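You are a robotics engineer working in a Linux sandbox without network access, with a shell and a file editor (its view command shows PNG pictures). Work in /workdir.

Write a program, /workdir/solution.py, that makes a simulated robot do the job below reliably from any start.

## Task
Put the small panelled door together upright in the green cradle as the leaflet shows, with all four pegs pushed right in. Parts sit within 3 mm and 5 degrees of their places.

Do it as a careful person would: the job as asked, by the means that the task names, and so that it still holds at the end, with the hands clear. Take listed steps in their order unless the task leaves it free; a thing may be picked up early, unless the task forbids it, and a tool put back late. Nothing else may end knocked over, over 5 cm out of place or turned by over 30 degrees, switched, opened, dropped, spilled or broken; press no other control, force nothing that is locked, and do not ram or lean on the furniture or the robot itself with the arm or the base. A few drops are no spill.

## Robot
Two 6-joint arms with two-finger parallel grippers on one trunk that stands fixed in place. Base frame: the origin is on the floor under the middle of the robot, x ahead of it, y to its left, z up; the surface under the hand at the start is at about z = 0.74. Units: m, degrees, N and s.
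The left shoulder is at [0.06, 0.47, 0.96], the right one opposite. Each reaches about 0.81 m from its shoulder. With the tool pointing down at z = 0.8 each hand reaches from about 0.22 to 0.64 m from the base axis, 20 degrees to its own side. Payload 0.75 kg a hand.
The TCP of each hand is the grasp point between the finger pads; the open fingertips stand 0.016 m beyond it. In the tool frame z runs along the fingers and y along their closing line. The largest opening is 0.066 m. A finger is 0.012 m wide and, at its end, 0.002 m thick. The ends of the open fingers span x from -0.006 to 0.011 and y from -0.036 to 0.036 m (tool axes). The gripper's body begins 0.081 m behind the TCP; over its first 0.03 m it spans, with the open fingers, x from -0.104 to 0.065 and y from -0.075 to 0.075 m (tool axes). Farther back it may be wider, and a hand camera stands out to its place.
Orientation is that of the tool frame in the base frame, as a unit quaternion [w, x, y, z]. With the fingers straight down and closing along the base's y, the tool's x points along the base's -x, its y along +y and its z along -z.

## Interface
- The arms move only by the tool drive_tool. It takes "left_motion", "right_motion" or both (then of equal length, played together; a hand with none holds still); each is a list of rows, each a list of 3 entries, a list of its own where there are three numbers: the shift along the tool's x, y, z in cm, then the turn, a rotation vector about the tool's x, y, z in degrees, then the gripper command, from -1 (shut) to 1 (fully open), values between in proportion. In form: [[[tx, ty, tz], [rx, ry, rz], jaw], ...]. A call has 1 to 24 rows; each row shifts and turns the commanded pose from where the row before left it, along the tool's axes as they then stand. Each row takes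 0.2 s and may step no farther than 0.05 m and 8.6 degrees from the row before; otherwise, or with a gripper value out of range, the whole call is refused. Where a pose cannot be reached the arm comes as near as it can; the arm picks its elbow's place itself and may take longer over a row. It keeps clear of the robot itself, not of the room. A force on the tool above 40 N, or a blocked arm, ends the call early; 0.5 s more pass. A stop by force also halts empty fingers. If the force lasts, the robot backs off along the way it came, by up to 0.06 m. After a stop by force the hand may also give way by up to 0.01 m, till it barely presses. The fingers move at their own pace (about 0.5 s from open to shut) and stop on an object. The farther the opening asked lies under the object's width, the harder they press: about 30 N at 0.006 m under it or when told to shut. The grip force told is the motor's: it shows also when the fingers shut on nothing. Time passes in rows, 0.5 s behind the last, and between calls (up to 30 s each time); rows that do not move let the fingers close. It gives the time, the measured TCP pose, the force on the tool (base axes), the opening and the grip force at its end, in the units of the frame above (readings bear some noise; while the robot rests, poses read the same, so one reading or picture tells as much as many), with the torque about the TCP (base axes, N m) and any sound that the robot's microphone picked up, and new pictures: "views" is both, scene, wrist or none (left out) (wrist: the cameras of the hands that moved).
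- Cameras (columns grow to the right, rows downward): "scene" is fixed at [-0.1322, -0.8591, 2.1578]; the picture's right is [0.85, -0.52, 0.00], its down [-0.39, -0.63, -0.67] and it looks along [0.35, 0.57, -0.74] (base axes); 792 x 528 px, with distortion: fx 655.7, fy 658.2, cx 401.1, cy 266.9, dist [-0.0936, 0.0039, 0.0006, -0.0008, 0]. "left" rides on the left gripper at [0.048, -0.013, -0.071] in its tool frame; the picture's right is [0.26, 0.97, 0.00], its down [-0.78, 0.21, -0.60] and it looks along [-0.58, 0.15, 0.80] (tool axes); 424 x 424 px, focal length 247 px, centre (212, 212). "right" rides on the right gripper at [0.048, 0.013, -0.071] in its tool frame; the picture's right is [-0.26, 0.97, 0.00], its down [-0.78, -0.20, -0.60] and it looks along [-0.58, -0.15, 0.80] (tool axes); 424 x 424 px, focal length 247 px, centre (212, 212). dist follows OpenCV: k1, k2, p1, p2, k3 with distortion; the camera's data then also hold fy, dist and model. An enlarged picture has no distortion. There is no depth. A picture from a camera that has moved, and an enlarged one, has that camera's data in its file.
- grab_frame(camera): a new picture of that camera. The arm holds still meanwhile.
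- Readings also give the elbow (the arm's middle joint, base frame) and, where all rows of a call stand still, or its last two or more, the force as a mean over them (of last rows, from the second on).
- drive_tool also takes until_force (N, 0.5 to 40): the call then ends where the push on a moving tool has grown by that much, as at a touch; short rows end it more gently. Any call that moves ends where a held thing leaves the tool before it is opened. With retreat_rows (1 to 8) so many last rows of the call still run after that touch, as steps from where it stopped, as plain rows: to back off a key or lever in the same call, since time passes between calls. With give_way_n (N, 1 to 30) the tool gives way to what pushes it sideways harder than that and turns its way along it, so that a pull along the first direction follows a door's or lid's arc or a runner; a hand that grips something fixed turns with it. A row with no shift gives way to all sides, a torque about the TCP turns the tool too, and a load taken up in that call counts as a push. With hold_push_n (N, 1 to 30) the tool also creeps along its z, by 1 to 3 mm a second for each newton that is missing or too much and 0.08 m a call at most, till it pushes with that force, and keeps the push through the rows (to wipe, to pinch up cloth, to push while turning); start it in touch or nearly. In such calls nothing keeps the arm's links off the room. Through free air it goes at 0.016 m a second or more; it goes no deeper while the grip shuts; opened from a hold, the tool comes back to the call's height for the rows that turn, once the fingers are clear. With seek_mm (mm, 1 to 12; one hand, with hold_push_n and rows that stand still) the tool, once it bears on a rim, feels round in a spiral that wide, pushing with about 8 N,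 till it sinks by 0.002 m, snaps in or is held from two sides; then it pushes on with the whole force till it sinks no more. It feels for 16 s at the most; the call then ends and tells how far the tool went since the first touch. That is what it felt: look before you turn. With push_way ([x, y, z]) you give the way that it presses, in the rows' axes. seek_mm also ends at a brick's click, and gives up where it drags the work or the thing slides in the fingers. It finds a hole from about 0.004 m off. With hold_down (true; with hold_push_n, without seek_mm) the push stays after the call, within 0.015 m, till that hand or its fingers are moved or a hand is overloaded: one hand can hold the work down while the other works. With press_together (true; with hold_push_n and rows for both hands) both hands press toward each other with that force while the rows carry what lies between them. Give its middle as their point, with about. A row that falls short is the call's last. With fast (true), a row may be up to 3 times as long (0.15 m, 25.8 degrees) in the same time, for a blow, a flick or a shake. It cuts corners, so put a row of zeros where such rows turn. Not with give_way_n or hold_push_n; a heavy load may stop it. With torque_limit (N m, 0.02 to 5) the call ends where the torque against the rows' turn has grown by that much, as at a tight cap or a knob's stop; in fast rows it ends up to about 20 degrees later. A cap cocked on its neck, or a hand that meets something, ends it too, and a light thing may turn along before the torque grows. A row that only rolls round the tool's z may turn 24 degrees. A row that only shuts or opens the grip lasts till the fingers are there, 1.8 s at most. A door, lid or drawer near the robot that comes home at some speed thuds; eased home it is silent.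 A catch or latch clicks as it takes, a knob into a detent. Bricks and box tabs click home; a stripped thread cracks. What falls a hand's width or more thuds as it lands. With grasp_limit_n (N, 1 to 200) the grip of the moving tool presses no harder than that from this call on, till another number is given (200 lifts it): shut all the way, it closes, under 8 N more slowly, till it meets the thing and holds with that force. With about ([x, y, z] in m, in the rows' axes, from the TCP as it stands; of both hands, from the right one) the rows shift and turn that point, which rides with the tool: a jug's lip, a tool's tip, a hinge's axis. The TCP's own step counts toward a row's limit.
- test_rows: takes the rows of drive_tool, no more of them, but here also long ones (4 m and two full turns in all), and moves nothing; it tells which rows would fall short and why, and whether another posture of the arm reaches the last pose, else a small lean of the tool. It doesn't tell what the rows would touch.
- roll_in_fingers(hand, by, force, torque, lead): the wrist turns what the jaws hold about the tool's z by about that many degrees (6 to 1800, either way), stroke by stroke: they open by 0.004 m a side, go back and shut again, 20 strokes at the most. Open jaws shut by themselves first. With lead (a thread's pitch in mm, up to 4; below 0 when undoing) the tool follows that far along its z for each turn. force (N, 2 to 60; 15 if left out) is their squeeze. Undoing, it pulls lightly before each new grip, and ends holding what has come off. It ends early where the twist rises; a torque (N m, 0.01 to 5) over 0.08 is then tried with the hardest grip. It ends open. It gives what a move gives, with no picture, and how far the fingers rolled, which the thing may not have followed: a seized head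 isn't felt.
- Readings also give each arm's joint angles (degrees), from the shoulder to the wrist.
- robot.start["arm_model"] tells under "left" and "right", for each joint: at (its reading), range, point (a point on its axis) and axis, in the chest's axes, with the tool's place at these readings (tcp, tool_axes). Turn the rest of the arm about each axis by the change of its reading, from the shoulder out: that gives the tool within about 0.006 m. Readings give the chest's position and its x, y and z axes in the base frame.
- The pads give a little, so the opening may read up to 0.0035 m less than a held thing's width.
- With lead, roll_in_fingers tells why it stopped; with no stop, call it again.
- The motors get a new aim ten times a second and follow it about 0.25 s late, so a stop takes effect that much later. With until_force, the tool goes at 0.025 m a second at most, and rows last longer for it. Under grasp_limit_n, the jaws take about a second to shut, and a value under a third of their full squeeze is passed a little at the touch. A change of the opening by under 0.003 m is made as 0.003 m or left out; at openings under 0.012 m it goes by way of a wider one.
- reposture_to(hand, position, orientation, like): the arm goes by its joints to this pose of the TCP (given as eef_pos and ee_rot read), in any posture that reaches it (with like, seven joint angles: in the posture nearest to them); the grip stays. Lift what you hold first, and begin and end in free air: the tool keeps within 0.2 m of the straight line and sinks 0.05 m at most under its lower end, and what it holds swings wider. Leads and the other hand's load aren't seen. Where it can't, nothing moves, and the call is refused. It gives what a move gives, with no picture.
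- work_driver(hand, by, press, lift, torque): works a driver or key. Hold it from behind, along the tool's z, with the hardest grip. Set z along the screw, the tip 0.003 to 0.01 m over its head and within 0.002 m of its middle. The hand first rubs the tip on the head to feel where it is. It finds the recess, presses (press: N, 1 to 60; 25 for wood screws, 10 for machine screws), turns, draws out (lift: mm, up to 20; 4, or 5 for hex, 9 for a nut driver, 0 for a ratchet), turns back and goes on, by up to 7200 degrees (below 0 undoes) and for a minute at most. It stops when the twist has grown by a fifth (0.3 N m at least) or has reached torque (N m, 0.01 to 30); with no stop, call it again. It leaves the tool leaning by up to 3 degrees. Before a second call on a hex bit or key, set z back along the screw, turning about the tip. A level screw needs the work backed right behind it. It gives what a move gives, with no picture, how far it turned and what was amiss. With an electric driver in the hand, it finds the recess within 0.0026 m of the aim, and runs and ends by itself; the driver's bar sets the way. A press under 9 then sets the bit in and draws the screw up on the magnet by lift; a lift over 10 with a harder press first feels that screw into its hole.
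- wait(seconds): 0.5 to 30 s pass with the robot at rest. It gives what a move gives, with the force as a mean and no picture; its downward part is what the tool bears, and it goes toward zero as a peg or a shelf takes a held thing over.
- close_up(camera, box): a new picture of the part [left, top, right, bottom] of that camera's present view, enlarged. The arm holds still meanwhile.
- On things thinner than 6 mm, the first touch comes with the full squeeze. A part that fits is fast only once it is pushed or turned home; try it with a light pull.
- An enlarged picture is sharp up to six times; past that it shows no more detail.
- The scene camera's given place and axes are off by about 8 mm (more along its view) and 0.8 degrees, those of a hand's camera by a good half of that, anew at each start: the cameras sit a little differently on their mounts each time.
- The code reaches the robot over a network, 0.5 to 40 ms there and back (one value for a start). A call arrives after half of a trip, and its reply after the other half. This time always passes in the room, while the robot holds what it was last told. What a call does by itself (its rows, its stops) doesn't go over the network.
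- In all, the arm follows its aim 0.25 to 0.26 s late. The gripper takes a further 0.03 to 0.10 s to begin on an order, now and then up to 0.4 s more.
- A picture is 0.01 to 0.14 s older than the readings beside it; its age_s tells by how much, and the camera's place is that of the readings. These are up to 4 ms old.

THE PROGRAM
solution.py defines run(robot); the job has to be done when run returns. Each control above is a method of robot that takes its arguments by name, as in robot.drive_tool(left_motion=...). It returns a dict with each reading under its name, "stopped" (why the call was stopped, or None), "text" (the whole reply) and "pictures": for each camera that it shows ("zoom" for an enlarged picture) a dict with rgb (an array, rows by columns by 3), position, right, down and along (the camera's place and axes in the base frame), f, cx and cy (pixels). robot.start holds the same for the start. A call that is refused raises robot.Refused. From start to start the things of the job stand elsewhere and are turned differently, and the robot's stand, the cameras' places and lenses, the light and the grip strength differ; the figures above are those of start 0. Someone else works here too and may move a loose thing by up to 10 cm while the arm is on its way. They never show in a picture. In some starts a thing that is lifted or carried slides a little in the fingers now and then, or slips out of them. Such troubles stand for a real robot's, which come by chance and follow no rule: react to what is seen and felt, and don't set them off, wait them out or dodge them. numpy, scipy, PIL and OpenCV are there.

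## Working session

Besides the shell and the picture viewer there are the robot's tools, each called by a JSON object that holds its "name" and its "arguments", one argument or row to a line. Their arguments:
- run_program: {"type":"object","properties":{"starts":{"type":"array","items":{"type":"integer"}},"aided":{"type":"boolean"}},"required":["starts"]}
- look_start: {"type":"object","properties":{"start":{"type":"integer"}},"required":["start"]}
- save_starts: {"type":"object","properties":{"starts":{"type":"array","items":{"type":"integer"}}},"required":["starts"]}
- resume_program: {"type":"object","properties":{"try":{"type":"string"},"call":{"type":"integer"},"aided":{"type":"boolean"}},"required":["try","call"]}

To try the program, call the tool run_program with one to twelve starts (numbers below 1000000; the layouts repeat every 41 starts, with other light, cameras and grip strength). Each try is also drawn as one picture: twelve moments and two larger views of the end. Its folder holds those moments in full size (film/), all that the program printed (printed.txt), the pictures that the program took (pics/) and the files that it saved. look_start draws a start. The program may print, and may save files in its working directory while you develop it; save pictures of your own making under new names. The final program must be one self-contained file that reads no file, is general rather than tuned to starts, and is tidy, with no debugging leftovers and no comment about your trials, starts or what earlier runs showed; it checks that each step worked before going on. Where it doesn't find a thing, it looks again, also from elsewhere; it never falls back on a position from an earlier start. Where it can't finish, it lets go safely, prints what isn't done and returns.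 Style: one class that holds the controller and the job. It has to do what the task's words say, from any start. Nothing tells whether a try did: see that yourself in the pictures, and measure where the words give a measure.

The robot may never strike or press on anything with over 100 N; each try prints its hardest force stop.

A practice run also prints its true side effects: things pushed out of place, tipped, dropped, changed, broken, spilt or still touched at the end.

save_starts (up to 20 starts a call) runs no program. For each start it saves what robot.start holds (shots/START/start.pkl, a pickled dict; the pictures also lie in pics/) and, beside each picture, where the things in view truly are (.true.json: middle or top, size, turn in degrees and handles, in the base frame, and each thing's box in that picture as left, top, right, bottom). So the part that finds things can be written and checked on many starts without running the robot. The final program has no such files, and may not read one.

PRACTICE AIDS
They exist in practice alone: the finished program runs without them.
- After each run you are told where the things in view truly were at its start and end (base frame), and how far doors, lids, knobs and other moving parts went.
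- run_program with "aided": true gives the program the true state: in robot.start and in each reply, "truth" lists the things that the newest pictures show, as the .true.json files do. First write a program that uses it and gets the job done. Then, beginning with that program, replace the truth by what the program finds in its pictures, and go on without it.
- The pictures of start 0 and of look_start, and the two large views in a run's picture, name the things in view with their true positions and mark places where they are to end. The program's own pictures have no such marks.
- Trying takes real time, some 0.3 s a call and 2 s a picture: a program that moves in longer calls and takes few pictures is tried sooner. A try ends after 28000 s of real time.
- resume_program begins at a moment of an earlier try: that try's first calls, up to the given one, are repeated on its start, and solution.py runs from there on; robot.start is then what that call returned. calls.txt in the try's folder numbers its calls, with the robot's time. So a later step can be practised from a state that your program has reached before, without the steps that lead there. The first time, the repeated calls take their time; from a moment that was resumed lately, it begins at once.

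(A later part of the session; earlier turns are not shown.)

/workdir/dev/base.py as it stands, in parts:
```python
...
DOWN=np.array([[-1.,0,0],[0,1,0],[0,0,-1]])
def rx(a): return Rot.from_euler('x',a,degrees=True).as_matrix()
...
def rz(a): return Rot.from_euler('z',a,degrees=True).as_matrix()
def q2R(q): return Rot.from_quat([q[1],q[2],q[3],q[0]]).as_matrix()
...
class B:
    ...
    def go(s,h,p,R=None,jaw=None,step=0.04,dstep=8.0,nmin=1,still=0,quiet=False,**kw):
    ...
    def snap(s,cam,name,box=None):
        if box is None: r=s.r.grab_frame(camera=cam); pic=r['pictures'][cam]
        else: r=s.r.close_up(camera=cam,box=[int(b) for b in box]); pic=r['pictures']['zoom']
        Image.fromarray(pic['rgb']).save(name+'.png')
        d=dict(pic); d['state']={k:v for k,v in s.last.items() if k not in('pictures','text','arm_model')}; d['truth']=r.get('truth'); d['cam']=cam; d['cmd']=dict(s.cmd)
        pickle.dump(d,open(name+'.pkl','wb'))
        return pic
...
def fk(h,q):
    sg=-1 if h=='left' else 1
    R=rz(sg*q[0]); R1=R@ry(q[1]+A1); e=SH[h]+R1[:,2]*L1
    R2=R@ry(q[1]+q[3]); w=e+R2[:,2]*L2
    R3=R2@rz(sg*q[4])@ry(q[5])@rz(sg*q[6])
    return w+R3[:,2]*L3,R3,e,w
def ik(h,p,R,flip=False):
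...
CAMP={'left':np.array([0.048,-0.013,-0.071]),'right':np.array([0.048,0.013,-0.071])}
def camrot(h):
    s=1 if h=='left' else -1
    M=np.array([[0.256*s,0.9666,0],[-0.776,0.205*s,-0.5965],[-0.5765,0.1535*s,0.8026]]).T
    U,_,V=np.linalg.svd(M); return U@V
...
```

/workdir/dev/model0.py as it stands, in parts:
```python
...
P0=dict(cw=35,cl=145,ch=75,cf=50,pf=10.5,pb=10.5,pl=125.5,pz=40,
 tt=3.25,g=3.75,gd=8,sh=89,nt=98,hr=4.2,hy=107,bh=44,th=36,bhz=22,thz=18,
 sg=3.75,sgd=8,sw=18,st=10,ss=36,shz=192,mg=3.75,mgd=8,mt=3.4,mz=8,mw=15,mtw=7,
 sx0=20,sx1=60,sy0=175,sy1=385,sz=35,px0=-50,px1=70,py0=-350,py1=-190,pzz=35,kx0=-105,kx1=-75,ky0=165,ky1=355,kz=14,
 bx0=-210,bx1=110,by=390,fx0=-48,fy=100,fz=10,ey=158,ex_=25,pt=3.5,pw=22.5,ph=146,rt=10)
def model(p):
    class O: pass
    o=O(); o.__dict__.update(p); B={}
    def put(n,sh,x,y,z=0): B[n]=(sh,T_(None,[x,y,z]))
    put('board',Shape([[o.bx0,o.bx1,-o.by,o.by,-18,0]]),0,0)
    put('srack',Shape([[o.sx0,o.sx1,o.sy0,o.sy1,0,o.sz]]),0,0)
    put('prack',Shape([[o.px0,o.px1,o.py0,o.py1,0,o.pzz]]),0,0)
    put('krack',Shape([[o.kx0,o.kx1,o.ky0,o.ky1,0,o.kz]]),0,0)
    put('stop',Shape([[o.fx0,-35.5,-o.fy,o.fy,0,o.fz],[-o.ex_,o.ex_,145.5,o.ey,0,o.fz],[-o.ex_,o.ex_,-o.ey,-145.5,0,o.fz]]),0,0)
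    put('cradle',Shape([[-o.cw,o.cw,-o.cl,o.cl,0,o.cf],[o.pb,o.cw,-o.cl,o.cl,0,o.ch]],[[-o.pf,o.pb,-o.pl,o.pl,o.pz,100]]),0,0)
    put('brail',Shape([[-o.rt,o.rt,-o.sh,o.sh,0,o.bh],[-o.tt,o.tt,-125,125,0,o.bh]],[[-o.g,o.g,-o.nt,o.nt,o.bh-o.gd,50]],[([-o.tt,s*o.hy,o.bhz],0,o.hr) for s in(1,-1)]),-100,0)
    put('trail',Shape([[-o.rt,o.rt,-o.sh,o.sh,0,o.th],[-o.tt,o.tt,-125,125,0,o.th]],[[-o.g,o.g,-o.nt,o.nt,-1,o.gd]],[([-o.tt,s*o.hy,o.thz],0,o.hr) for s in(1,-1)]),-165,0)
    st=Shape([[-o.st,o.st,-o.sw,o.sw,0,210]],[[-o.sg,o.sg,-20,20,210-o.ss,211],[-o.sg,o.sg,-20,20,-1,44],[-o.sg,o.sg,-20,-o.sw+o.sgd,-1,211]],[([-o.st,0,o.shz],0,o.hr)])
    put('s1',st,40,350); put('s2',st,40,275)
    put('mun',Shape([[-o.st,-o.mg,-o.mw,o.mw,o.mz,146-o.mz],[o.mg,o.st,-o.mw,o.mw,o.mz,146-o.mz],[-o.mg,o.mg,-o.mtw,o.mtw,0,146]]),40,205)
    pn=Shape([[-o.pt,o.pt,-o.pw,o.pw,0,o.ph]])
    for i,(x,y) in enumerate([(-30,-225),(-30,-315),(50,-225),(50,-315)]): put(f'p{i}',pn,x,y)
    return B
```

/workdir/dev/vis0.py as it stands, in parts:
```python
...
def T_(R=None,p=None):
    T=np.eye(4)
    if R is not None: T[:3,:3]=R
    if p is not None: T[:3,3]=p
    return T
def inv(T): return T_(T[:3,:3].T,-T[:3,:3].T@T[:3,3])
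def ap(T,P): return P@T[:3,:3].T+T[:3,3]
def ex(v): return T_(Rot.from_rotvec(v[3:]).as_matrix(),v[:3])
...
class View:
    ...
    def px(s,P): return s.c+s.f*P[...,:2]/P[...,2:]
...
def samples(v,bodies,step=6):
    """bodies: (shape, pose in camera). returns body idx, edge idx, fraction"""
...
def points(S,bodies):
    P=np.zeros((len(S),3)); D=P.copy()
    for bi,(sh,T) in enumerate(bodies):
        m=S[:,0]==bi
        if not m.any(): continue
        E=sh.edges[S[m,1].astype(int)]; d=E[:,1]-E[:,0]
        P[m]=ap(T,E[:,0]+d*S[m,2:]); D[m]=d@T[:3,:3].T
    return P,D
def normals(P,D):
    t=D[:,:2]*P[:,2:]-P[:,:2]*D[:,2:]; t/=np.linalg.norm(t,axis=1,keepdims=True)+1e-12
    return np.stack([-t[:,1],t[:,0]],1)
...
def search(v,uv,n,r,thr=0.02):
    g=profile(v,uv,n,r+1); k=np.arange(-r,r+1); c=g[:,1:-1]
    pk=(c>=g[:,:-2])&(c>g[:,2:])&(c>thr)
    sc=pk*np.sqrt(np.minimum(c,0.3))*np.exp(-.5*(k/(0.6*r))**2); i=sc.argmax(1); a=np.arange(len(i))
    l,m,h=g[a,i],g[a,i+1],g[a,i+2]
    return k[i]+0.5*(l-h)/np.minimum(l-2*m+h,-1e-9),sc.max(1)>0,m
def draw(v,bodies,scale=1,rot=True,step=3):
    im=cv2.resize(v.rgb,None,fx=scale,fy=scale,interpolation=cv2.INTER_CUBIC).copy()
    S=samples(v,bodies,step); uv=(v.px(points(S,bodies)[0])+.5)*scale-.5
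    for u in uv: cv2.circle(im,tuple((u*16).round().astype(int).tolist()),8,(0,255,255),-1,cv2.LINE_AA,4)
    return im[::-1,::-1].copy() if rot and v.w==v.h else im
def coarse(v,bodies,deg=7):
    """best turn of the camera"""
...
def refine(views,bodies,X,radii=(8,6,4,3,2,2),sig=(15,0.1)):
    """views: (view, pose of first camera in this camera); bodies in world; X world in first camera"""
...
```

View /workdir/m.png

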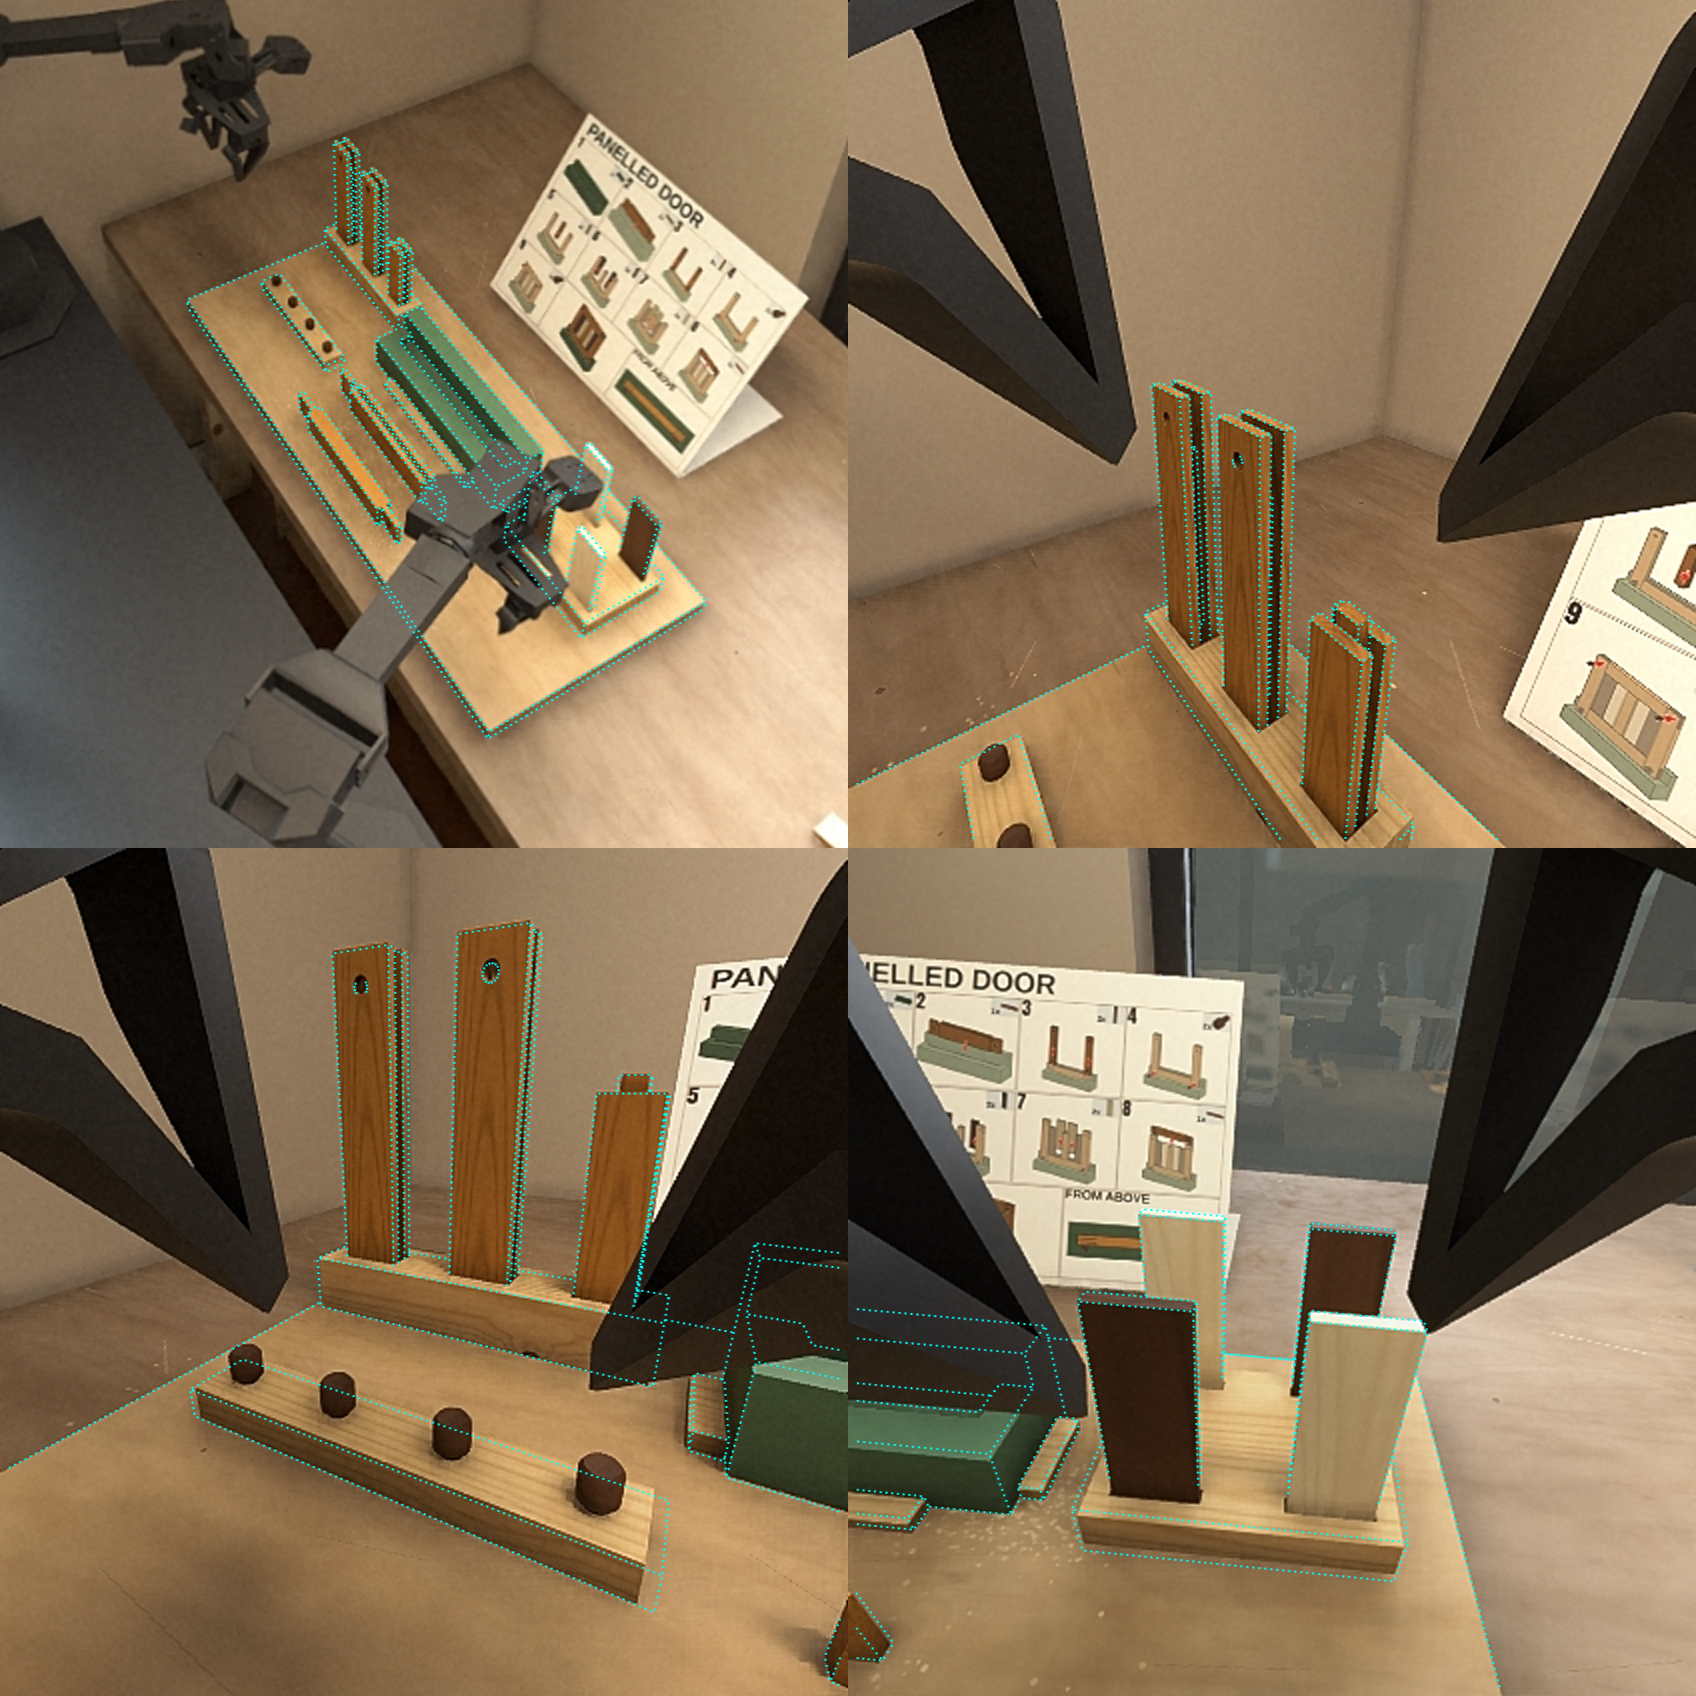

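```bash
cd /workdir/dev; cat > ba.py <<'EOF'
from model0 import *
from PIL import Image
import sys,time,glob,json
def load(groups,W):
    G=[]
    for g in groups:
        vs=[View(pickle.load(open(f,'rb'))) for f in [g+'.pkl']+sorted(glob.glob(g+'_?.pkl'))]
        G.append(dict(name=g,views=[(v,inv(v.T)@vs[0].T) for v in vs],X=inv(vs[0].T)@W))
    return G
def ba(G,p,model,free,radii):
    for r in radii:
        B=list(model(p).values()); Bd=[]
        for k in free:
            q=dict(p); q[k]+=1e-3; b=list(model(q).values())
            Bd.append(b if all(len(x[0].edges)==len(y[0].edges) and np.abs(x[0].edges-y[0].edges).max()<.01 for x,y in zip(b,B)) else None)
        N=len(free)+6*len(G); Js=[];ds=[]
        for gi,g in enumerate(G):
            for v,A in g['views']:
                bs=[(sh,A@g['X']@T) for sh,T in B]; S=samples(v,bs)
                if len(S)==0: continue
                P,D=points(S,bs); n=normals(P,D); rr=int(r*(v.f/g['views'][0][0].f)**.7); uv=v.px(P)
                d,ok,gr=search(v,uv,n,rr)
                a=np.concatenate([n,-(n*P[:,:2]).sum(1,keepdims=True)/P[:,2:]],1)*v.f/P[:,2:]
                J=np.zeros((len(S),N))
                for i,b in enumerate(Bd):
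                    if b is not None: J[:,i]=((points(S,[(sh,A@g['X']@T) for sh,T in b])[0]-P)*a).sum(1)/1e-3
                a=a@A[:3,:3]; J[:,len(free)+6*gi:len(free)+6*gi+6]=np.concatenate([a,np.cross(ap(inv(A),P),a)],1)
                Js.append(J[ok]/rr); ds.append(d[ok]/rr)
        J=np.concatenate(Js); d=np.concatenate(ds); x=np.zeros(N)
        for it in range(8):
            e=d-J@x; w=1/(1+(e/0.3)**2)**2
            H=J.T@(J*w[:,None])+np.eye(N)*0.02; x=np.linalg.solve(H,J.T@(w*d))
        for i,k in enumerate(free): p[k]+=x[i]
        for gi,g in enumerate(G): g['X']=ex(x[len(free)+6*gi:][:6])@g['X']
        print(r,len(d),np.mean(abs(e)<.3).round(2),flush=True)
    sd=np.sqrt(np.diag(np.linalg.inv(H)))*0.3
    print(' '.join(f"{k}={p[k]:.2f}({sd[i]:.2f}){'' if Bd[i] else '!'}" for i,k in enumerate(free)))
if __name__=='__main__':
    p=dict(P0); p.update(pzz=24,ky0=168,ky1=352,kz=13,px0=-46,px1=66,py0=-348,py1=-192,mg=3.8,tt=3.3,sg=3.8,g=3.8)
    G=load([f'/workdir/runs/005_start0/{n}' for n in 'a c d e f h i j sc'.split()],T_(None,[520,20,759]))
    B=list(model(p).values())
    for g in G:
        v=g['views'][0][0]; g['X']=coarse(v,[(s,g['X']@T) for s,T in B],6 if v.w==v.h else 2)@g['X']
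        g['X'],q=refine(g['views'][:1],B,g['X']); print(g['name'][-2:],q)
    free=[k for k in p if k not in 'cw cl ch bh th sw st rt mw pw ph mt'.split()]
    ba(G,p,model,free,[6,5,4,3,3,2,2,2])
    pickle.dump((G,p),open('ba.pk','wb'))
    B=list(model(p).values()); ims=[]
    for g in G:
        for v,A in g['views'][1:]: ims.append(draw(v,[(s,A@g['X']@T) for s,T in B],1,step=7)[:424,:424])
    ims=[ims[i] for i in (0,2,4,6,9,10,11,12,13,15,18,19)]
    Image.fromarray(np.vstack([np.hstack(ims[i:i+4]) for i in range(0,len(ims),4)])).save('/workdir/m.png')
EOF
time python3 ba.py
```

```text
/a 0.7792792792792793
/c 0.8046875
/d 0.6593245227606461
/e 0.49426605504587157
/f 0.6466876971608833
/h 0.4737631184407796
/i 0.701123595505618
/j 0.43582510578279265
sc 0.7031463748290013
6 20793 0.8
5 20672 0.82
4 20279 0.84
3 19839 0.84
3 19907 0.84
2 19262 0.85
2 19257 0.85
2 19266 0.85
cf=52.73(0.04) pf=14.50(0.06) pb=10.52(0.04) pl=125.69(0.07) pz=36.08(0.08) tt=3.45(0.01) g=3.82(0.01) gd=9.03(0.04) sh=88.60(0.02) nt=97.99(0.03) hr=4.88(0.02) hy=106.98(0.03) bhz=21.98(0.04) thz=17.96(0.05) sg=3.90(0.02) sgd=14.68(0.14) ss=35.71(2.12) shz=192.28(0.06) mg=3.76(0.02) mgd=8.00(2.12) mz=8.23(0.04) mtw=5.92(0.04) sx0=17.28(0.05) sx1=63.07(0.08) sy0=177.17(0.06) sy1=381.01(0.20) sz=34.60(0.08) px0=-45.94(0.05) px1=66.11(0.14) py0=-350.35(0.09) py1=-189.73(0.05) pzz=24.42(0.07) kx0=-105.36(0.05) kx1=-74.89(0.07) ky0=169.48(0.06) ky1=351.24(0.24) kz=15.78(0.06) bx0=-209.92(0.11) bx1=109.40(0.06) by=389.56(0.07) fx0=-49.69(0.06) fy=101.90(0.11) fz=8.01(0.06) ey=159.77(0.04) ex_=24.86(0.06) pt=2.96(0.04)
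real	0m54.196s
user	0m51.253s
sys	0m5.306s
```

View /workdir/m.png

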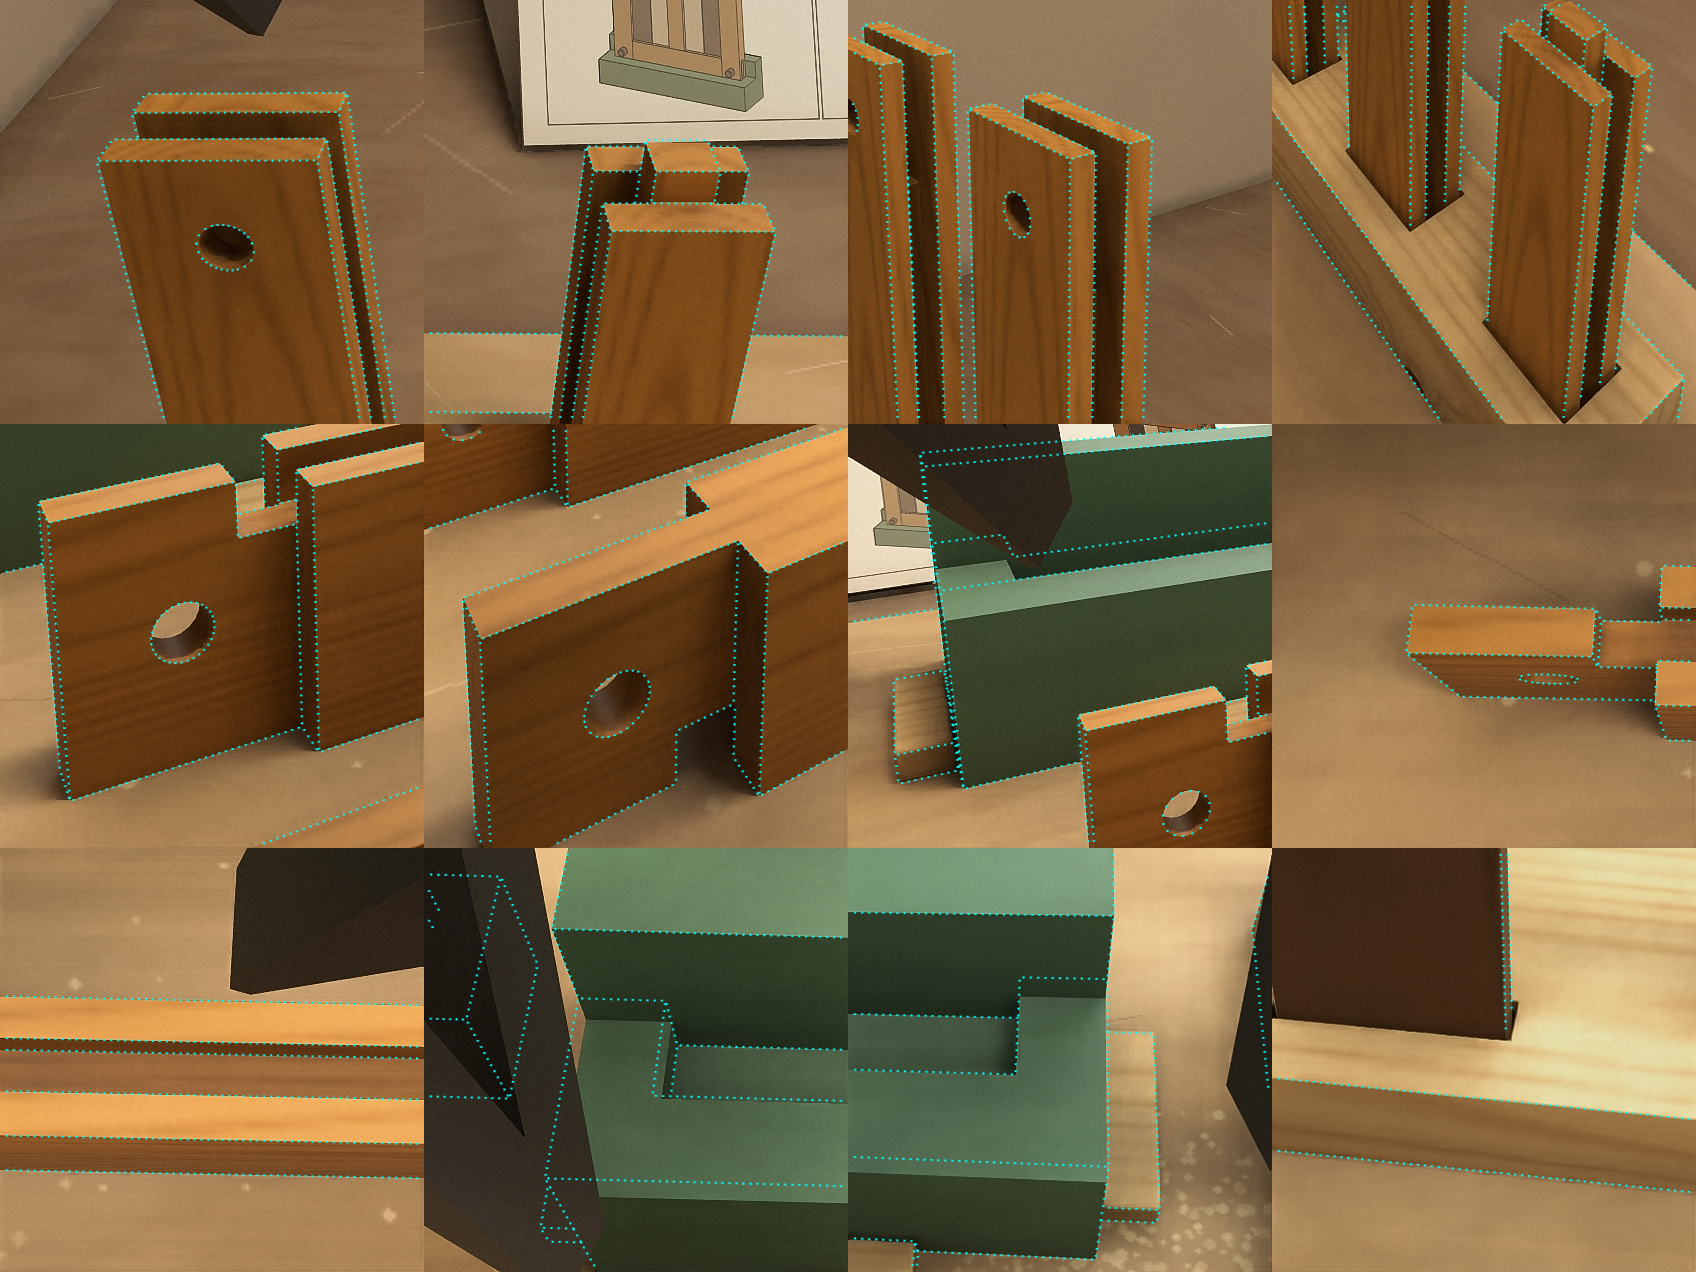

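```bash
cd /workdir/dev; python3 - <<'EOF'
s=open('model0.py').read()
s=s.replace("pt=3.5,","rl=125,sl=210,ml=146,mst=10,pt=3.5,").replace("-125,125","-o.rl,o.rl").replace("o.sw,0,210]","o.sw,0,o.sl]").replace("-o.mtw,o.mtw,0,146","-o.mtw,o.mtw,0,o.ml")
s=s.replace("[-o.sg,o.sg,-20,-o.sw+o.sgd,-1,211]]","[-o.sg,o.sg,-20,-o.sw+o.sgd,-1,211],[-o.sg,o.sg,o.sw-o.sgd,20,-1,211]]")
open('model0.py','w').write(s)
s=open('ba.py').read()
s=s.replace("p.update(pzz=24,ky0=168,ky1=352,kz=13,px0=-46,px1=66,py0=-348,py1=-192,mg=3.8,tt=3.3,sg=3.8,g=3.8)","p.update(cf=45,pz=35,gd=9,sgd=9,sh=88.7,hr=4.9,mtw=6,sx0=17,sx1=63,sy0=177,sy1=381,pzz=24.5,ky0=169.5,ky1=351,kz=15.8,px0=-46,px1=66,py0=-350,py1=-190,mg=3.8,tt=3.45,sg=3.9,g=3.85,fx0=-49.7,fy=102,fz=8,ey=159.8)")
s=s.replace("'cw cl ch bh th sw st rt mw pw ph mt'","'cw cl mt mst mgd'")
s=s.replace("[6,5,4,3,3,2,2,2]","[4,3,3,2,2,1.5,1.5]").replace("(0,2,4,6,9,10,11,12,13,15,18,19)","(11,15,18,24)")
open('ba.py','w').write(s)
EOF
python3 ba.py
```

```text
/a 0.8807947019867549
/c 0.923828125
/d 0.7969187675070029
/e 0.8033519553072626
/f 0.8118712273641852
/h 0.8492791612057667
/i 0.8347457627118644
/j 0.4827109266943292
sc 0.7654320987654321
4 20715 0.89
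3 20359 0.88
3 20326 0.88
2 19837 0.87
2 19839 0.87
1.5 19169 0.85
1.5 19168 0.85
ch=74.87(0.03) cf=44.94(0.03) pf=10.36(0.03) pb=10.49(0.03) pl=125.52(0.04) pz=36.00(0.06) tt=3.45(0.01) g=3.82(0.01) gd=9.02(0.03) sh=88.61(0.02) nt=98.00(0.03) hr=4.88(0.02) hy=106.97(0.03) bh=43.92(0.03) th=35.90(0.03) bhz=21.91(0.04) thz=17.91(0.04) sg=3.90(0.01) sgd=10.10(0.06) sw=17.81(0.01) st=9.92(0.01) ss=36.88(0.24) shz=191.90(0.07) mg=3.75(0.02) mz=8.48(0.05) mw=14.94(0.01) mtw=5.91(0.03) sx0=17.16(0.04) sx1=62.94(0.06) sy0=177.19(0.05) sy1=380.91(0.12) sz=34.57(0.05) px0=-45.96(0.03) px1=66.05(0.10) py0=-350.20(0.06) py1=-189.68(0.04) pzz=24.46(0.05) kx0=-105.48(0.03) kx1=-75.08(0.05) ky0=169.44(0.04) ky1=350.85(0.15) kz=15.79(0.03) bx0=-209.83(0.07) bx1=109.29(0.05) by=389.21(0.06) fx0=-49.66(0.04) fy=101.87(0.08) fz=7.82(0.05) ey=159.75(0.03) ex_=24.84(0.05) rl=124.98(0.02) sl=209.74(0.05) ml=145.66(0.06) pt=3.05(0.03) pw=22.27(0.02) ph=145.89(0.07) rt=9.96(0.01)
```

View /workdir/m.png

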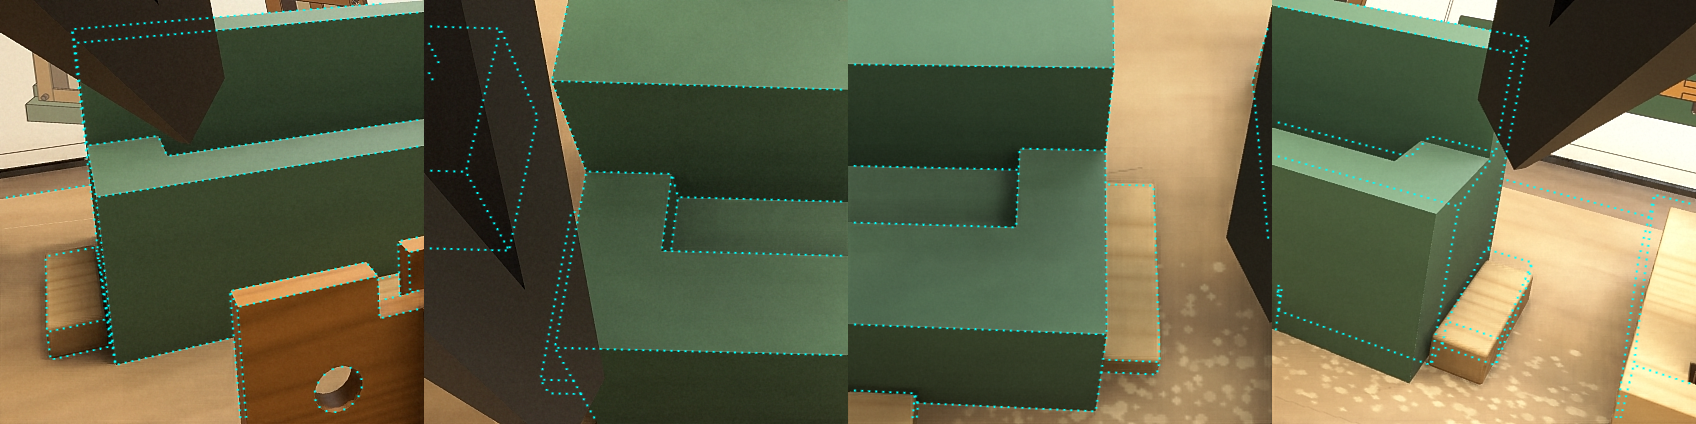

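```bash
cd /workdir; cat > dev/e4.py <<'EOF'
def run(robot):
    b=B(robot); log=[]
    b.go('right',[0.30,-0.35,1.05],DOWN)
    h='left'
    R=rx(-35)@rz(90)@DOWN
    print(R)
    p=np.array([0.46,0.06,0.93])
    b.go(h,[0.40,0.2,1.08],R)
    b.go(h,p,R,still=3)
    q0,d=ik(h,p,R); print(q0,d)
    pf,Rf,_,_=fk(h,q0)
    n=0
    for j,sc in ((0,1),(1,1),(3,1),(4,1.5),(5,1.5),(6,2)):
        for k,a in enumerate([.3,.6,1.,1.5,1.3,1.1,.9,.6,.3,0,-.5,-1.,-1.5,-1.3,-1.1,-.9,-.6,-.3,0]):
            q=q0.copy(); q[j]+=a*sc
            pp,RR,_,_=fk(h,q)
            r=b.go(h,pp,RR,still=1,quiet=True)
            name=None
            if k in (1,3,6,8,10,12,15,18): name=f'j{n:03d}'; b.snap(h,name); n+=1
            log.append((j,a*sc,q,{k:v for k,v in r.items() if k.startswith(h) or k=='t'},name))
    pickle.dump(log,open('log.pk','wb'))
EOF
cat dev/base.py dev/e4.py > solution.py
```

```text
(no output)
```

{"name": "run_program", "arguments": {
  "starts": [0],
  "aided": true
}}

```text
start 0: the program ran to its end; ended at 122 s after 165 calls; force stops 0; side effects: none; picture: runs/006_start0/film.png
truly, at the start (base frame, m): wide bottom rail middle [0.42, 0.02, 0.781], turned -90.0 degrees; narrow top rail middle [0.355, 0.02, 0.777], turned -90.0 degrees; oak stile middle [0.56, 0.37, 0.864], turned -90.0 degrees; oak stile middle [0.56, 0.295, 0.864], turned -90.0 degrees; oak muntin middle [0.56, 0.225, 0.832], turned -90.0 degrees; walnut panel middle [0.49, -0.205, 0.833], turned -90.0 degrees; maple panel middle [0.49, -0.295, 0.833], turned -90.0 degrees; maple panel middle [0.57, -0.205, 0.833], turned -90.0 degrees; walnut panel middle [0.57, -0.295, 0.833], turned -90.0 degrees; walnut peg middle [0.43, 0.355, 0.775], turned -90.0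 degrees; walnut peg middle [0.43, 0.305, 0.775], turned -90.0 degrees; walnut peg middle [0.43, 0.255, 0.775], turned -90.0 degrees; walnut peg middle [0.43, 0.205, 0.775], turned -90.0 degrees; door cradle middle [0.52, 0.02, 0.797], turned -90.0 degrees; panelled door kit board middle [0.47, 0.02, 0.767], turned -90.0 degrees
truly, at the end (base frame, m): wide bottom rail middle [0.42, 0.02, 0.781], turned -90.0 degrees; narrow top rail middle [0.355, 0.02, 0.777], turned -90.0 degrees; oak stile middle [0.56, 0.37, 0.864], turned -90.0 degrees; oak stile middle [0.56, 0.295, 0.864], turned -90.0 degrees; oak muntin middle [0.56, 0.225, 0.832], turned -90.0 degrees; walnut panel middle [0.49, -0.205, 0.833], turned -90.0 degrees; maple panel middle [0.49, -0.295, 0.833], turned -90.0 degrees; maple panel middle [0.57, -0.205, 0.833], turned -90.0 degrees; walnut panel middle [0.57, -0.295, 0.833], turned -90.0 degrees; walnut peg middle [0.43, 0.355, 0.775], turned -90.0 degrees; walnut peg middle [0.43, 0.305, 0.775], turned -90.0 degrees; walnut peg middle [0.43, 0.255, 0.775], turned -90.0 degrees; walnut peg middle [0.43, 0.205, 0.775], turned -90.0 degrees; door cradle middle [0.52, 0.02, 0.797], turned -90.0 degrees; panelled door kit board middle [0.47, 0.02, 0.767], turned -90.0 degrees; panelled door leaflet middle [0.817, 0.009, 0.873], turned -88.0 degrees
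right t 2.0 cmd [ 0.3  -0.35  1.05] err mm [ 0.6  0.9 -3.2] deg [ 0.46  0.11 -0.34] F [3.6, 2.2, 2.0] w 0.066 q [26.3, -17.0, 0.0, 110.4, 0.4, 86.5, 26.6]
[[-0.     -1.      0.    ]
 [-0.8192  0.     -0.5736]
 [ 0.5736 -0.     -0.8192]]
left t 4.9 cmd [0.4  0.2  1.08] err mm [ 0.7 -1.1 -3.6] deg [ 0.36  0.44 -0.48] F [6.0, -2.8, 2.5] w 0.066 q [24.7, 3.5, 0.0, 89.4, 32.7, 74.4, 108.9]
left t 7.2 cmd [0.46 0.06 0.93] err mm [ 2.   3.6 -0.4] deg [ 0.69  0.21 -0.15] F [-5.3, 4.9, -0.5] w 0.066 q [36.1, 32.5, 0.0, 74.3, 33.4, 56.4, 111.2]
[ 36.4511  32.1922   0.      74.9252  34.0559  55.4734 111.0792] 0.5149170558906552
```

```bash
cd /workdir/dev; cat > t3.py <<'EOF'
from base import *
from model0 import *
import matplotlib; 
EOF
python3 -c "import matplotlib; print(matplotlib.__version__)"; cat > t3.py <<'EOF'
from base import *
from model0 import *
G,p=pickle.load(open('ba.pk','rb')); B=list(model(p).values())
D='/workdir/runs/006_start0/'; log=pickle.load(open(D+'log.pk','rb'))
W=T_(None,[520,20,759]); C=None; out=[]
for j,a,q,r,name in log:
    h='left'; qr,_=ik(h,r['left_eef_pos'],q2R(r['left_ee_rot']))
    s=f"{j} {a:5.2f} read-cmd {(qr-q)[[0,1,3,4,5,6]].round(2)} F {r['left_force']}"
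    if name:
        pic=pickle.load(open(D+name+'.pkl','rb')); v=View(pic); X0=inv(v.T)@W
        if C is None:
            X=coarse(v,[(s_,X0@T) for s_,T in B],7)@X0
        else: X=C@X0
        X,qq=refine([(v,np.eye(4))],B,X); C=X@inv(X0)
        Tt=W@inv(X)@inv(T_(camrot(h),CAMP[h]*1000)); Tr=v.T@inv(T_(camrot(h),CAMP[h]*1000))
        qt,_=ik(h,Tt[:3,3]/1000,Tt[:3,:3]); q2,_=ik(h,Tr[:3,3]/1000,Tr[:3,:3])
        s+=f" | true-read {(qt-q2)[[0,1,3,4,5,6]].round(2)} {(Tt[:3,3]-Tr[:3,3]).round(1)} {qq:.2f}"
    if name or j in(1,): print(s)
EOF
python3 t3.py
```

```text
0  0.60 read-cmd [-0.4   0.32 -0.65 -0.56  0.84  0.37] F [-4.6, 2.6, 0.5] | true-read [ 1.27  1.13 -2.48 -3.76  1.53  4.31] [-1.5 -4.8 -2.5] 0.85
0  1.50 read-cmd [-0.26  0.29 -0.54 -0.45  0.64  0.34] F [-4.0, 2.9, -0.6] | true-read [ 1.27  1.16 -2.51 -3.76  1.58  4.33] [-1.7 -4.8 -2.7] 0.88
0  0.90 read-cmd [ 0.17  0.32 -0.63 -0.4   0.64  0.34] F [-1.4, 0.1, 0.4] | true-read [ 1.25  1.12 -2.43 -3.75  1.54  4.27] [-1.6 -4.5 -2.7] 0.90
0  0.30 read-cmd [ 0.4   0.27 -0.32 -0.43 -0.04  0.22] F [3.0, -2.7, 1.2] | true-read [ 1.31  1.11 -2.47 -3.8   1.55  4.34] [-2.  -5.  -2.5] 0.87
0 -0.50 read-cmd [ 0.12  0.34 -0.32 -0.29  0.14 -0.21] F [3.8, -2.0, 0.6] | true-read [ 1.28  1.07 -2.38 -3.78  1.5   4.34] [-1.8 -4.7 -2.5] 0.84
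0 -1.50 read-cmd [ 0.18  0.38 -0.43 -0.4   0.45  0.2 ] F [1.2, -0.7, 0.2] | true-read [ 1.3   1.09 -2.46 -3.81  1.54  4.39] [-1.7 -5.  -2.4] 0.82
0 -0.90 read-cmd [-0.12  0.44 -0.5  -0.59  0.32  0.3 ] F [1.3, 0.3, 0.6] | true-read [ 1.3   1.14 -2.49 -3.82  1.52  4.34] [-1.5 -5.  -2.6] 0.82
0  0.00 read-cmd [-0.12  0.42 -0.28 -0.48 -0.04  0.06] F [4.8, -2.5, -0.6] | true-read [ 1.28  1.09 -2.39 -3.79  1.5   4.32] [-1.8 -4.8 -2.7] 0.84
1  0.30 read-cmd [-0.1   0.11 -0.27 -0.46  0.08  0.19] F [0.5, 0.0, 1.6]
1  0.60 read-cmd [-0.12 -0.24 -0.1  -0.26 -0.27  0.12] F [-1.8, 1.1, 2.3] | true-read [ 1.27  1.12 -2.49 -3.85  1.57  4.36] [-1.5 -4.8 -2.5] 0.83
1  1.00 read-cmd [-0.07 -0.1  -0.07 -0.32  0.17  0.09] F [-3.5, 1.8, 1.2]
1  1.50 read-cmd [-0.1  -0.24 -0.13 -0.34 -0.15  0.07] F [-2.2, 0.3, 1.6] | true-read [ 1.27  1.1  -2.4  -3.74  1.5   4.28] [-1.7 -4.7 -2.7] 0.82
1  1.30 read-cmd [-0.11  0.02 -0.22 -0.42  0.    0.07] F [-1.4, 1.7, 1.9]
1  1.10 read-cmd [-0.09  0.16 -0.13 -0.59  0.3   0.16] F [-1.0, 0.5, -0.1]
1  0.90 read-cmd [-0.08  0.38 -0.17 -0.51  0.43  0.26] F [-0.4, -0.3, -0.8] | true-read [ 1.27  1.17 -2.56 -3.8   1.61  4.37] [-1.4 -4.8 -2.6] 0.84
1  0.60 read-cmd [-0.07  0.61 -0.05 -0.37  0.42  0.19] F [0.6, -0.1, -0.1]
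1  0.30 read-cmd [-0.06  0.98 -0.25 -0.43  0.52  0.29] F [2.5, -1.8, -0.8] | true-read [ 1.26  1.11 -2.43 -3.76  1.52  4.3 ] [-1.6 -4.6 -2.8] 0.82
1  0.00 read-cmd [-0.12  1.26 -0.23 -0.26  0.89  0.08] F [-0.7, 0.2, -2.6]
1 -0.50 read-cmd [-0.06  1.39 -0.27 -0.27  0.54 -0.02] F [4.1, -3.1, -2.4] | true-read [ 1.26  1.11 -2.42 -3.76  1.5   4.28] [-1.6 -4.6 -2.8] 0.82
1 -1.00 read-cmd [-0.12  1.23 -0.24 -0.42  0.4   0.12] F [4.4, -3.0, -2.1]
1 -1.50 read-cmd [-0.07  1.17 -0.2  -0.52  0.25  0.13] F [6.3, -4.6, -1.8] | true-read [ 1.29  1.09 -2.39 -3.77  1.5   4.28] [-1.8 -4.8 -2.6] 0.83
1 -1.30 read-cmd [-0.07  0.96 -0.19 -0.47  0.15  0.07] F [5.1, -3.6, -0.8]
1 -1.10 read-cmd [-0.05  0.72 -0.12 -0.4  -0.02  0.08] F [4.9, -3.0, -0.8]
1 -0.90 read-cmd [-0.06  0.51 -0.02 -0.32 -0.15 -0.1 ] F [5.0, -4.1, -0.3] | true-read [ 1.27  1.09 -2.38 -3.77  1.46  4.27] [-1.6 -4.8 -2.7] 0.86
1 -0.60 read-cmd [-0.06  0.19  0.   -0.33  0.04  0.12] F [-2.7, 2.1, -0.6]
1 -0.30 read-cmd [-0.05 -0.08 -0.07 -0.59  0.26  0.25] F [-1.1, 2.6, 0.0]
1  0.00 read-cmd [-0.09 -0.23  0.07 -0.21  0.09 -0.01] F [-3.2, 2.0, 2.4] | true-read [ 1.27  1.14 -2.44 -3.76  1.49  4.28] [-1.5 -4.9 -2.8] 0.84
3  0.60 read-cmd [-0.04 -0.13 -0.31 -0.56  0.03  0.1 ] F [3.6, -0.7, 2.1] | true-read [ 1.25  1.06 -2.42 -3.79  1.56  4.3 ] [-1.6 -4.5 -2.2] 0.84
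3  1.50 read-cmd [-0.08 -0.1  -0.16 -0.26  0.03 -0.09] F [2.4, -2.5, 1.7] | true-read [ 1.27  1.09 -2.39 -3.75  1.54  4.33] [-1.7 -4.6 -2.6] 0.85
3  0.90 read-cmd [-0.04  0.16 -0.27 -0.5   0.76  0.3 ] F [-6.4, 4.5, -0.1] | true-read [ 1.26  1.1  -2.44 -3.76  1.54  4.3 ] [-1.5 -4.6 -2.5] 0.85
3  0.30 read-cmd [-0.02  0.11  0.35 -0.55  0.28  0.22] F [-4.4, 3.0, -0.6] | true-read [ 1.27  1.08 -2.38 -3.78  1.49  4.3 ] [-1.6 -4.5 -2.6] 0.83
3 -0.50 read-cmd [-0.02  0.1   0.18 -0.38  0.34  0.15] F [-3.2, 3.2, 0.5] | true-read [ 1.28  1.14 -2.49 -3.82  1.53  4.35] [-1.5 -4.8 -2.7] 0.84
3 -1.50 read-cmd [-0.06  0.14 -0.03 -0.5   0.56  0.01] F [-5.3, 5.0, -1.5] | true-read [ 1.27  1.17 -2.57 -3.78  1.6   4.33] [-1.5 -5.  -2.4] 0.84
3 -0.90 read-cmd [-0.06  0.18 -0.61 -0.36  0.29 -0.07] F [1.6, -1.6, 0.8] | true-read [ 1.27  1.14 -2.49 -3.78  1.53  4.31] [-1.6 -4.9 -2.6] 0.85
3  0.00 read-cmd [-0.01  0.22 -0.25 -0.42 -0.14  0.07] F [4.1, -3.2, 1.6] | true-read [ 1.25  1.08 -2.41 -3.79  1.55  4.33] [-1.7 -4.6 -2.5] 0.83
4  0.90 read-cmd [-0.03  0.26 -0.29 -0.6   0.06  0.03] F [3.6, -2.1, 0.7] | true-read [ 1.26  1.1  -2.46 -3.81  1.55  4.34] [-1.7 -4.7 -2.5] 0.84
4  2.25 read-cmd [-0.02  0.24 -0.24 -0.81  0.09  0.26] F [-1.4, 1.2, 0.3] | true-read [ 1.25  1.1  -2.46 -3.82  1.53  4.36] [-1.7 -4.7 -2.7] 0.84
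4  1.35 read-cmd [-0.05  0.28 -0.22  0.1   0.01 -0.15] F [2.6, -1.6, 1.1] | true-read [ 1.27  1.07 -2.47 -3.87  1.54  4.4 ] [-1.8 -4.8 -2.3] 0.84
4  0.45 read-cmd [-0.02  0.25 -0.15 -0.16  0.32 -0.  ] F [-0.6, 0.6, 0.4] | true-read [ 1.27  1.11 -2.44 -3.81  1.51  4.33] [-1.7 -4.7 -2.7] 0.84
4 -0.75 read-cmd [-0.01  0.28 -0.22 -0.25  0.39  0.22] F [-2.7, 1.1, -0.2] | true-read [ 1.27  1.13 -2.44 -3.77  1.51  4.27] [-1.4 -4.7 -2.7] 0.83
4 -2.25 read-cmd [-0.02  0.22 -0.13 -0.32  0.35  0.51] F [-2.3, 3.0, -0.1] | true-read [ 1.3   1.13 -2.48 -3.79  1.59  4.3 ] [-1.5 -4.8 -2.3] 0.82
4 -1.35 read-cmd [ 0.    0.25 -0.2  -0.39 -0.15  0.26] F [3.0, -2.1, 1.6] | true-read [ 1.26  1.07 -2.39 -3.77  1.54  4.27] [-1.5 -4.6 -2.4] 0.83
4  0.00 read-cmd [-0.02  0.27 -0.22 -0.66  0.49  0.25] F [-0.1, 0.0, 0.1] | true-read [ 1.29  1.14 -2.53 -3.82  1.57  4.34] [-1.5 -4.9 -2.4] 0.84
5  0.90 read-cmd [ 0.03  0.25 -0.22 -0.53  0.11  0.4 ] F [-0.2, -1.1, -0.1] | true-read [ 1.28  1.1  -2.42 -3.78  1.5   4.3 ] [-1.6 -4.6 -2.7] 0.84
5  2.25 read-cmd [ 0.01  0.24 -0.18 -0.52  0.09  0.15] F [-1.2, 0.2, 0.2] | true-read [ 1.23  1.22 -2.61 -3.69  1.65  4.3 ] [-1.1 -4.5 -2.8] 0.87
5  1.35 read-cmd [-0.03  0.26 -0.14 -0.19  0.4  -0.05] F [-2.7, 2.2, 0.5] | true-read [ 1.24  1.14 -2.49 -3.71  1.6   4.28] [-1.4 -4.4 -2.7] 0.83
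5  0.45 read-cmd [-0.04  0.3  -0.24 -0.25  0.19 -0.01] F [1.1, -1.5, 2.0] | true-read [ 1.29  1.13 -2.43 -3.77  1.49  4.31] [-1.7 -4.8 -2.9] 0.85
5 -0.75 read-cmd [-0.    0.3  -0.25 -0.59  0.19  0.27] F [-0.8, 0.0, 0.4] | true-read [ 1.28  1.08 -2.42 -3.8   1.51  4.33] [-1.7 -4.9 -2.4] 0.83
5 -2.25 read-cmd [-0.03  0.3  -0.2  -0.56  0.48  0.21] F [-1.4, 1.1, -0.5] | true-read [ 1.3   1.08 -2.46 -3.85  1.57  4.4 ] [-1.9 -5.2 -2.1] 0.84
5 -1.35 read-cmd [-0.01  0.38 -0.35 -0.42  0.48  0.18] F [-3.7, 2.4, 0.2] | true-read [ 1.28  1.08 -2.42 -3.84  1.52  4.35] [-1.8 -4.9 -2.5] 0.85
5  0.00 read-cmd [-0.04  0.34 -0.16 -0.35  0.45  0.13] F [-3.4, 1.5, 0.3] | true-read [ 1.29  1.05 -2.34 -3.79  1.49  4.31] [-1.9 -4.6 -2.6] 0.84
6  1.20 read-cmd [-0.03  0.31 -0.12 -0.48  0.37  0.16] F [-2.6, 2.6, -1.5] | true-read [ 1.26  1.11 -2.44 -3.76  1.53  4.29] [-1.6 -4.7 -2.5] 0.84
6  3.00 read-cmd [-0.05  0.32 -0.13 -0.46  0.33  0.09] F [-2.5, 1.7, -0.8] | true-read [ 1.23  1.17 -2.53 -3.74  1.59  4.27] [-1.2 -4.7 -2.6] 0.83
6  1.80 read-cmd [-0.01  0.32 -0.08 -0.36  0.06  0.69] F [2.1, -0.9, -0.1] | true-read [ 1.26  1.21 -2.68 -3.84  1.67  4.4 ] [-1.1 -5.  -2.3] 0.82
6  0.60 read-cmd [-0.03  0.37 -0.16 -0.3   0.3   0.64] F [1.7, -1.0, 0.1] | true-read [ 1.27  1.11 -2.45 -3.78  1.55  4.32] [-1.6 -4.7 -2.6] 0.84
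6 -1.00 read-cmd [-0.    0.34 -0.14 -0.39  0.27  0.53] F [-2.2, 1.9, -0.2] | true-read [ 1.28  1.08 -2.36 -3.75  1.48  4.29] [-1.8 -4.7 -2.7] 0.84
6 -3.00 read-cmd [-0.    0.35 -0.21 -0.43  0.36  0.3 ] F [-2.8, 1.9, -0.2] | true-read [ 1.32  1.02 -2.3  -3.79  1.45  4.33] [-2.1 -4.7 -2.6] 0.89
6 -1.80 read-cmd [-0.02  0.44 -0.34 -0.38  0.24 -0.2 ] F [0.1, -0.3, 0.0] | true-read [ 1.29  1.09 -2.42 -3.8   1.52  4.33] [-1.8 -4.8 -2.5] 0.86
6  0.00 read-cmd [ 0.    0.41 -0.28 -0.48  0.27 -0.15] F [-2.6, 2.1, -0.6] | true-read [ 1.29  1.13 -2.49 -3.8   1.55  4.34] [-1.6 -4.9 -2.6] 0.84Traceback (most recent call last):
  File "<string>", line 1, in <module>
    import matplotlib; print(matplotlib.__version__)
    ^^^^^^^^^^^^^^^^^
ModuleNotFoundError: No module named 'matplotlib'
```

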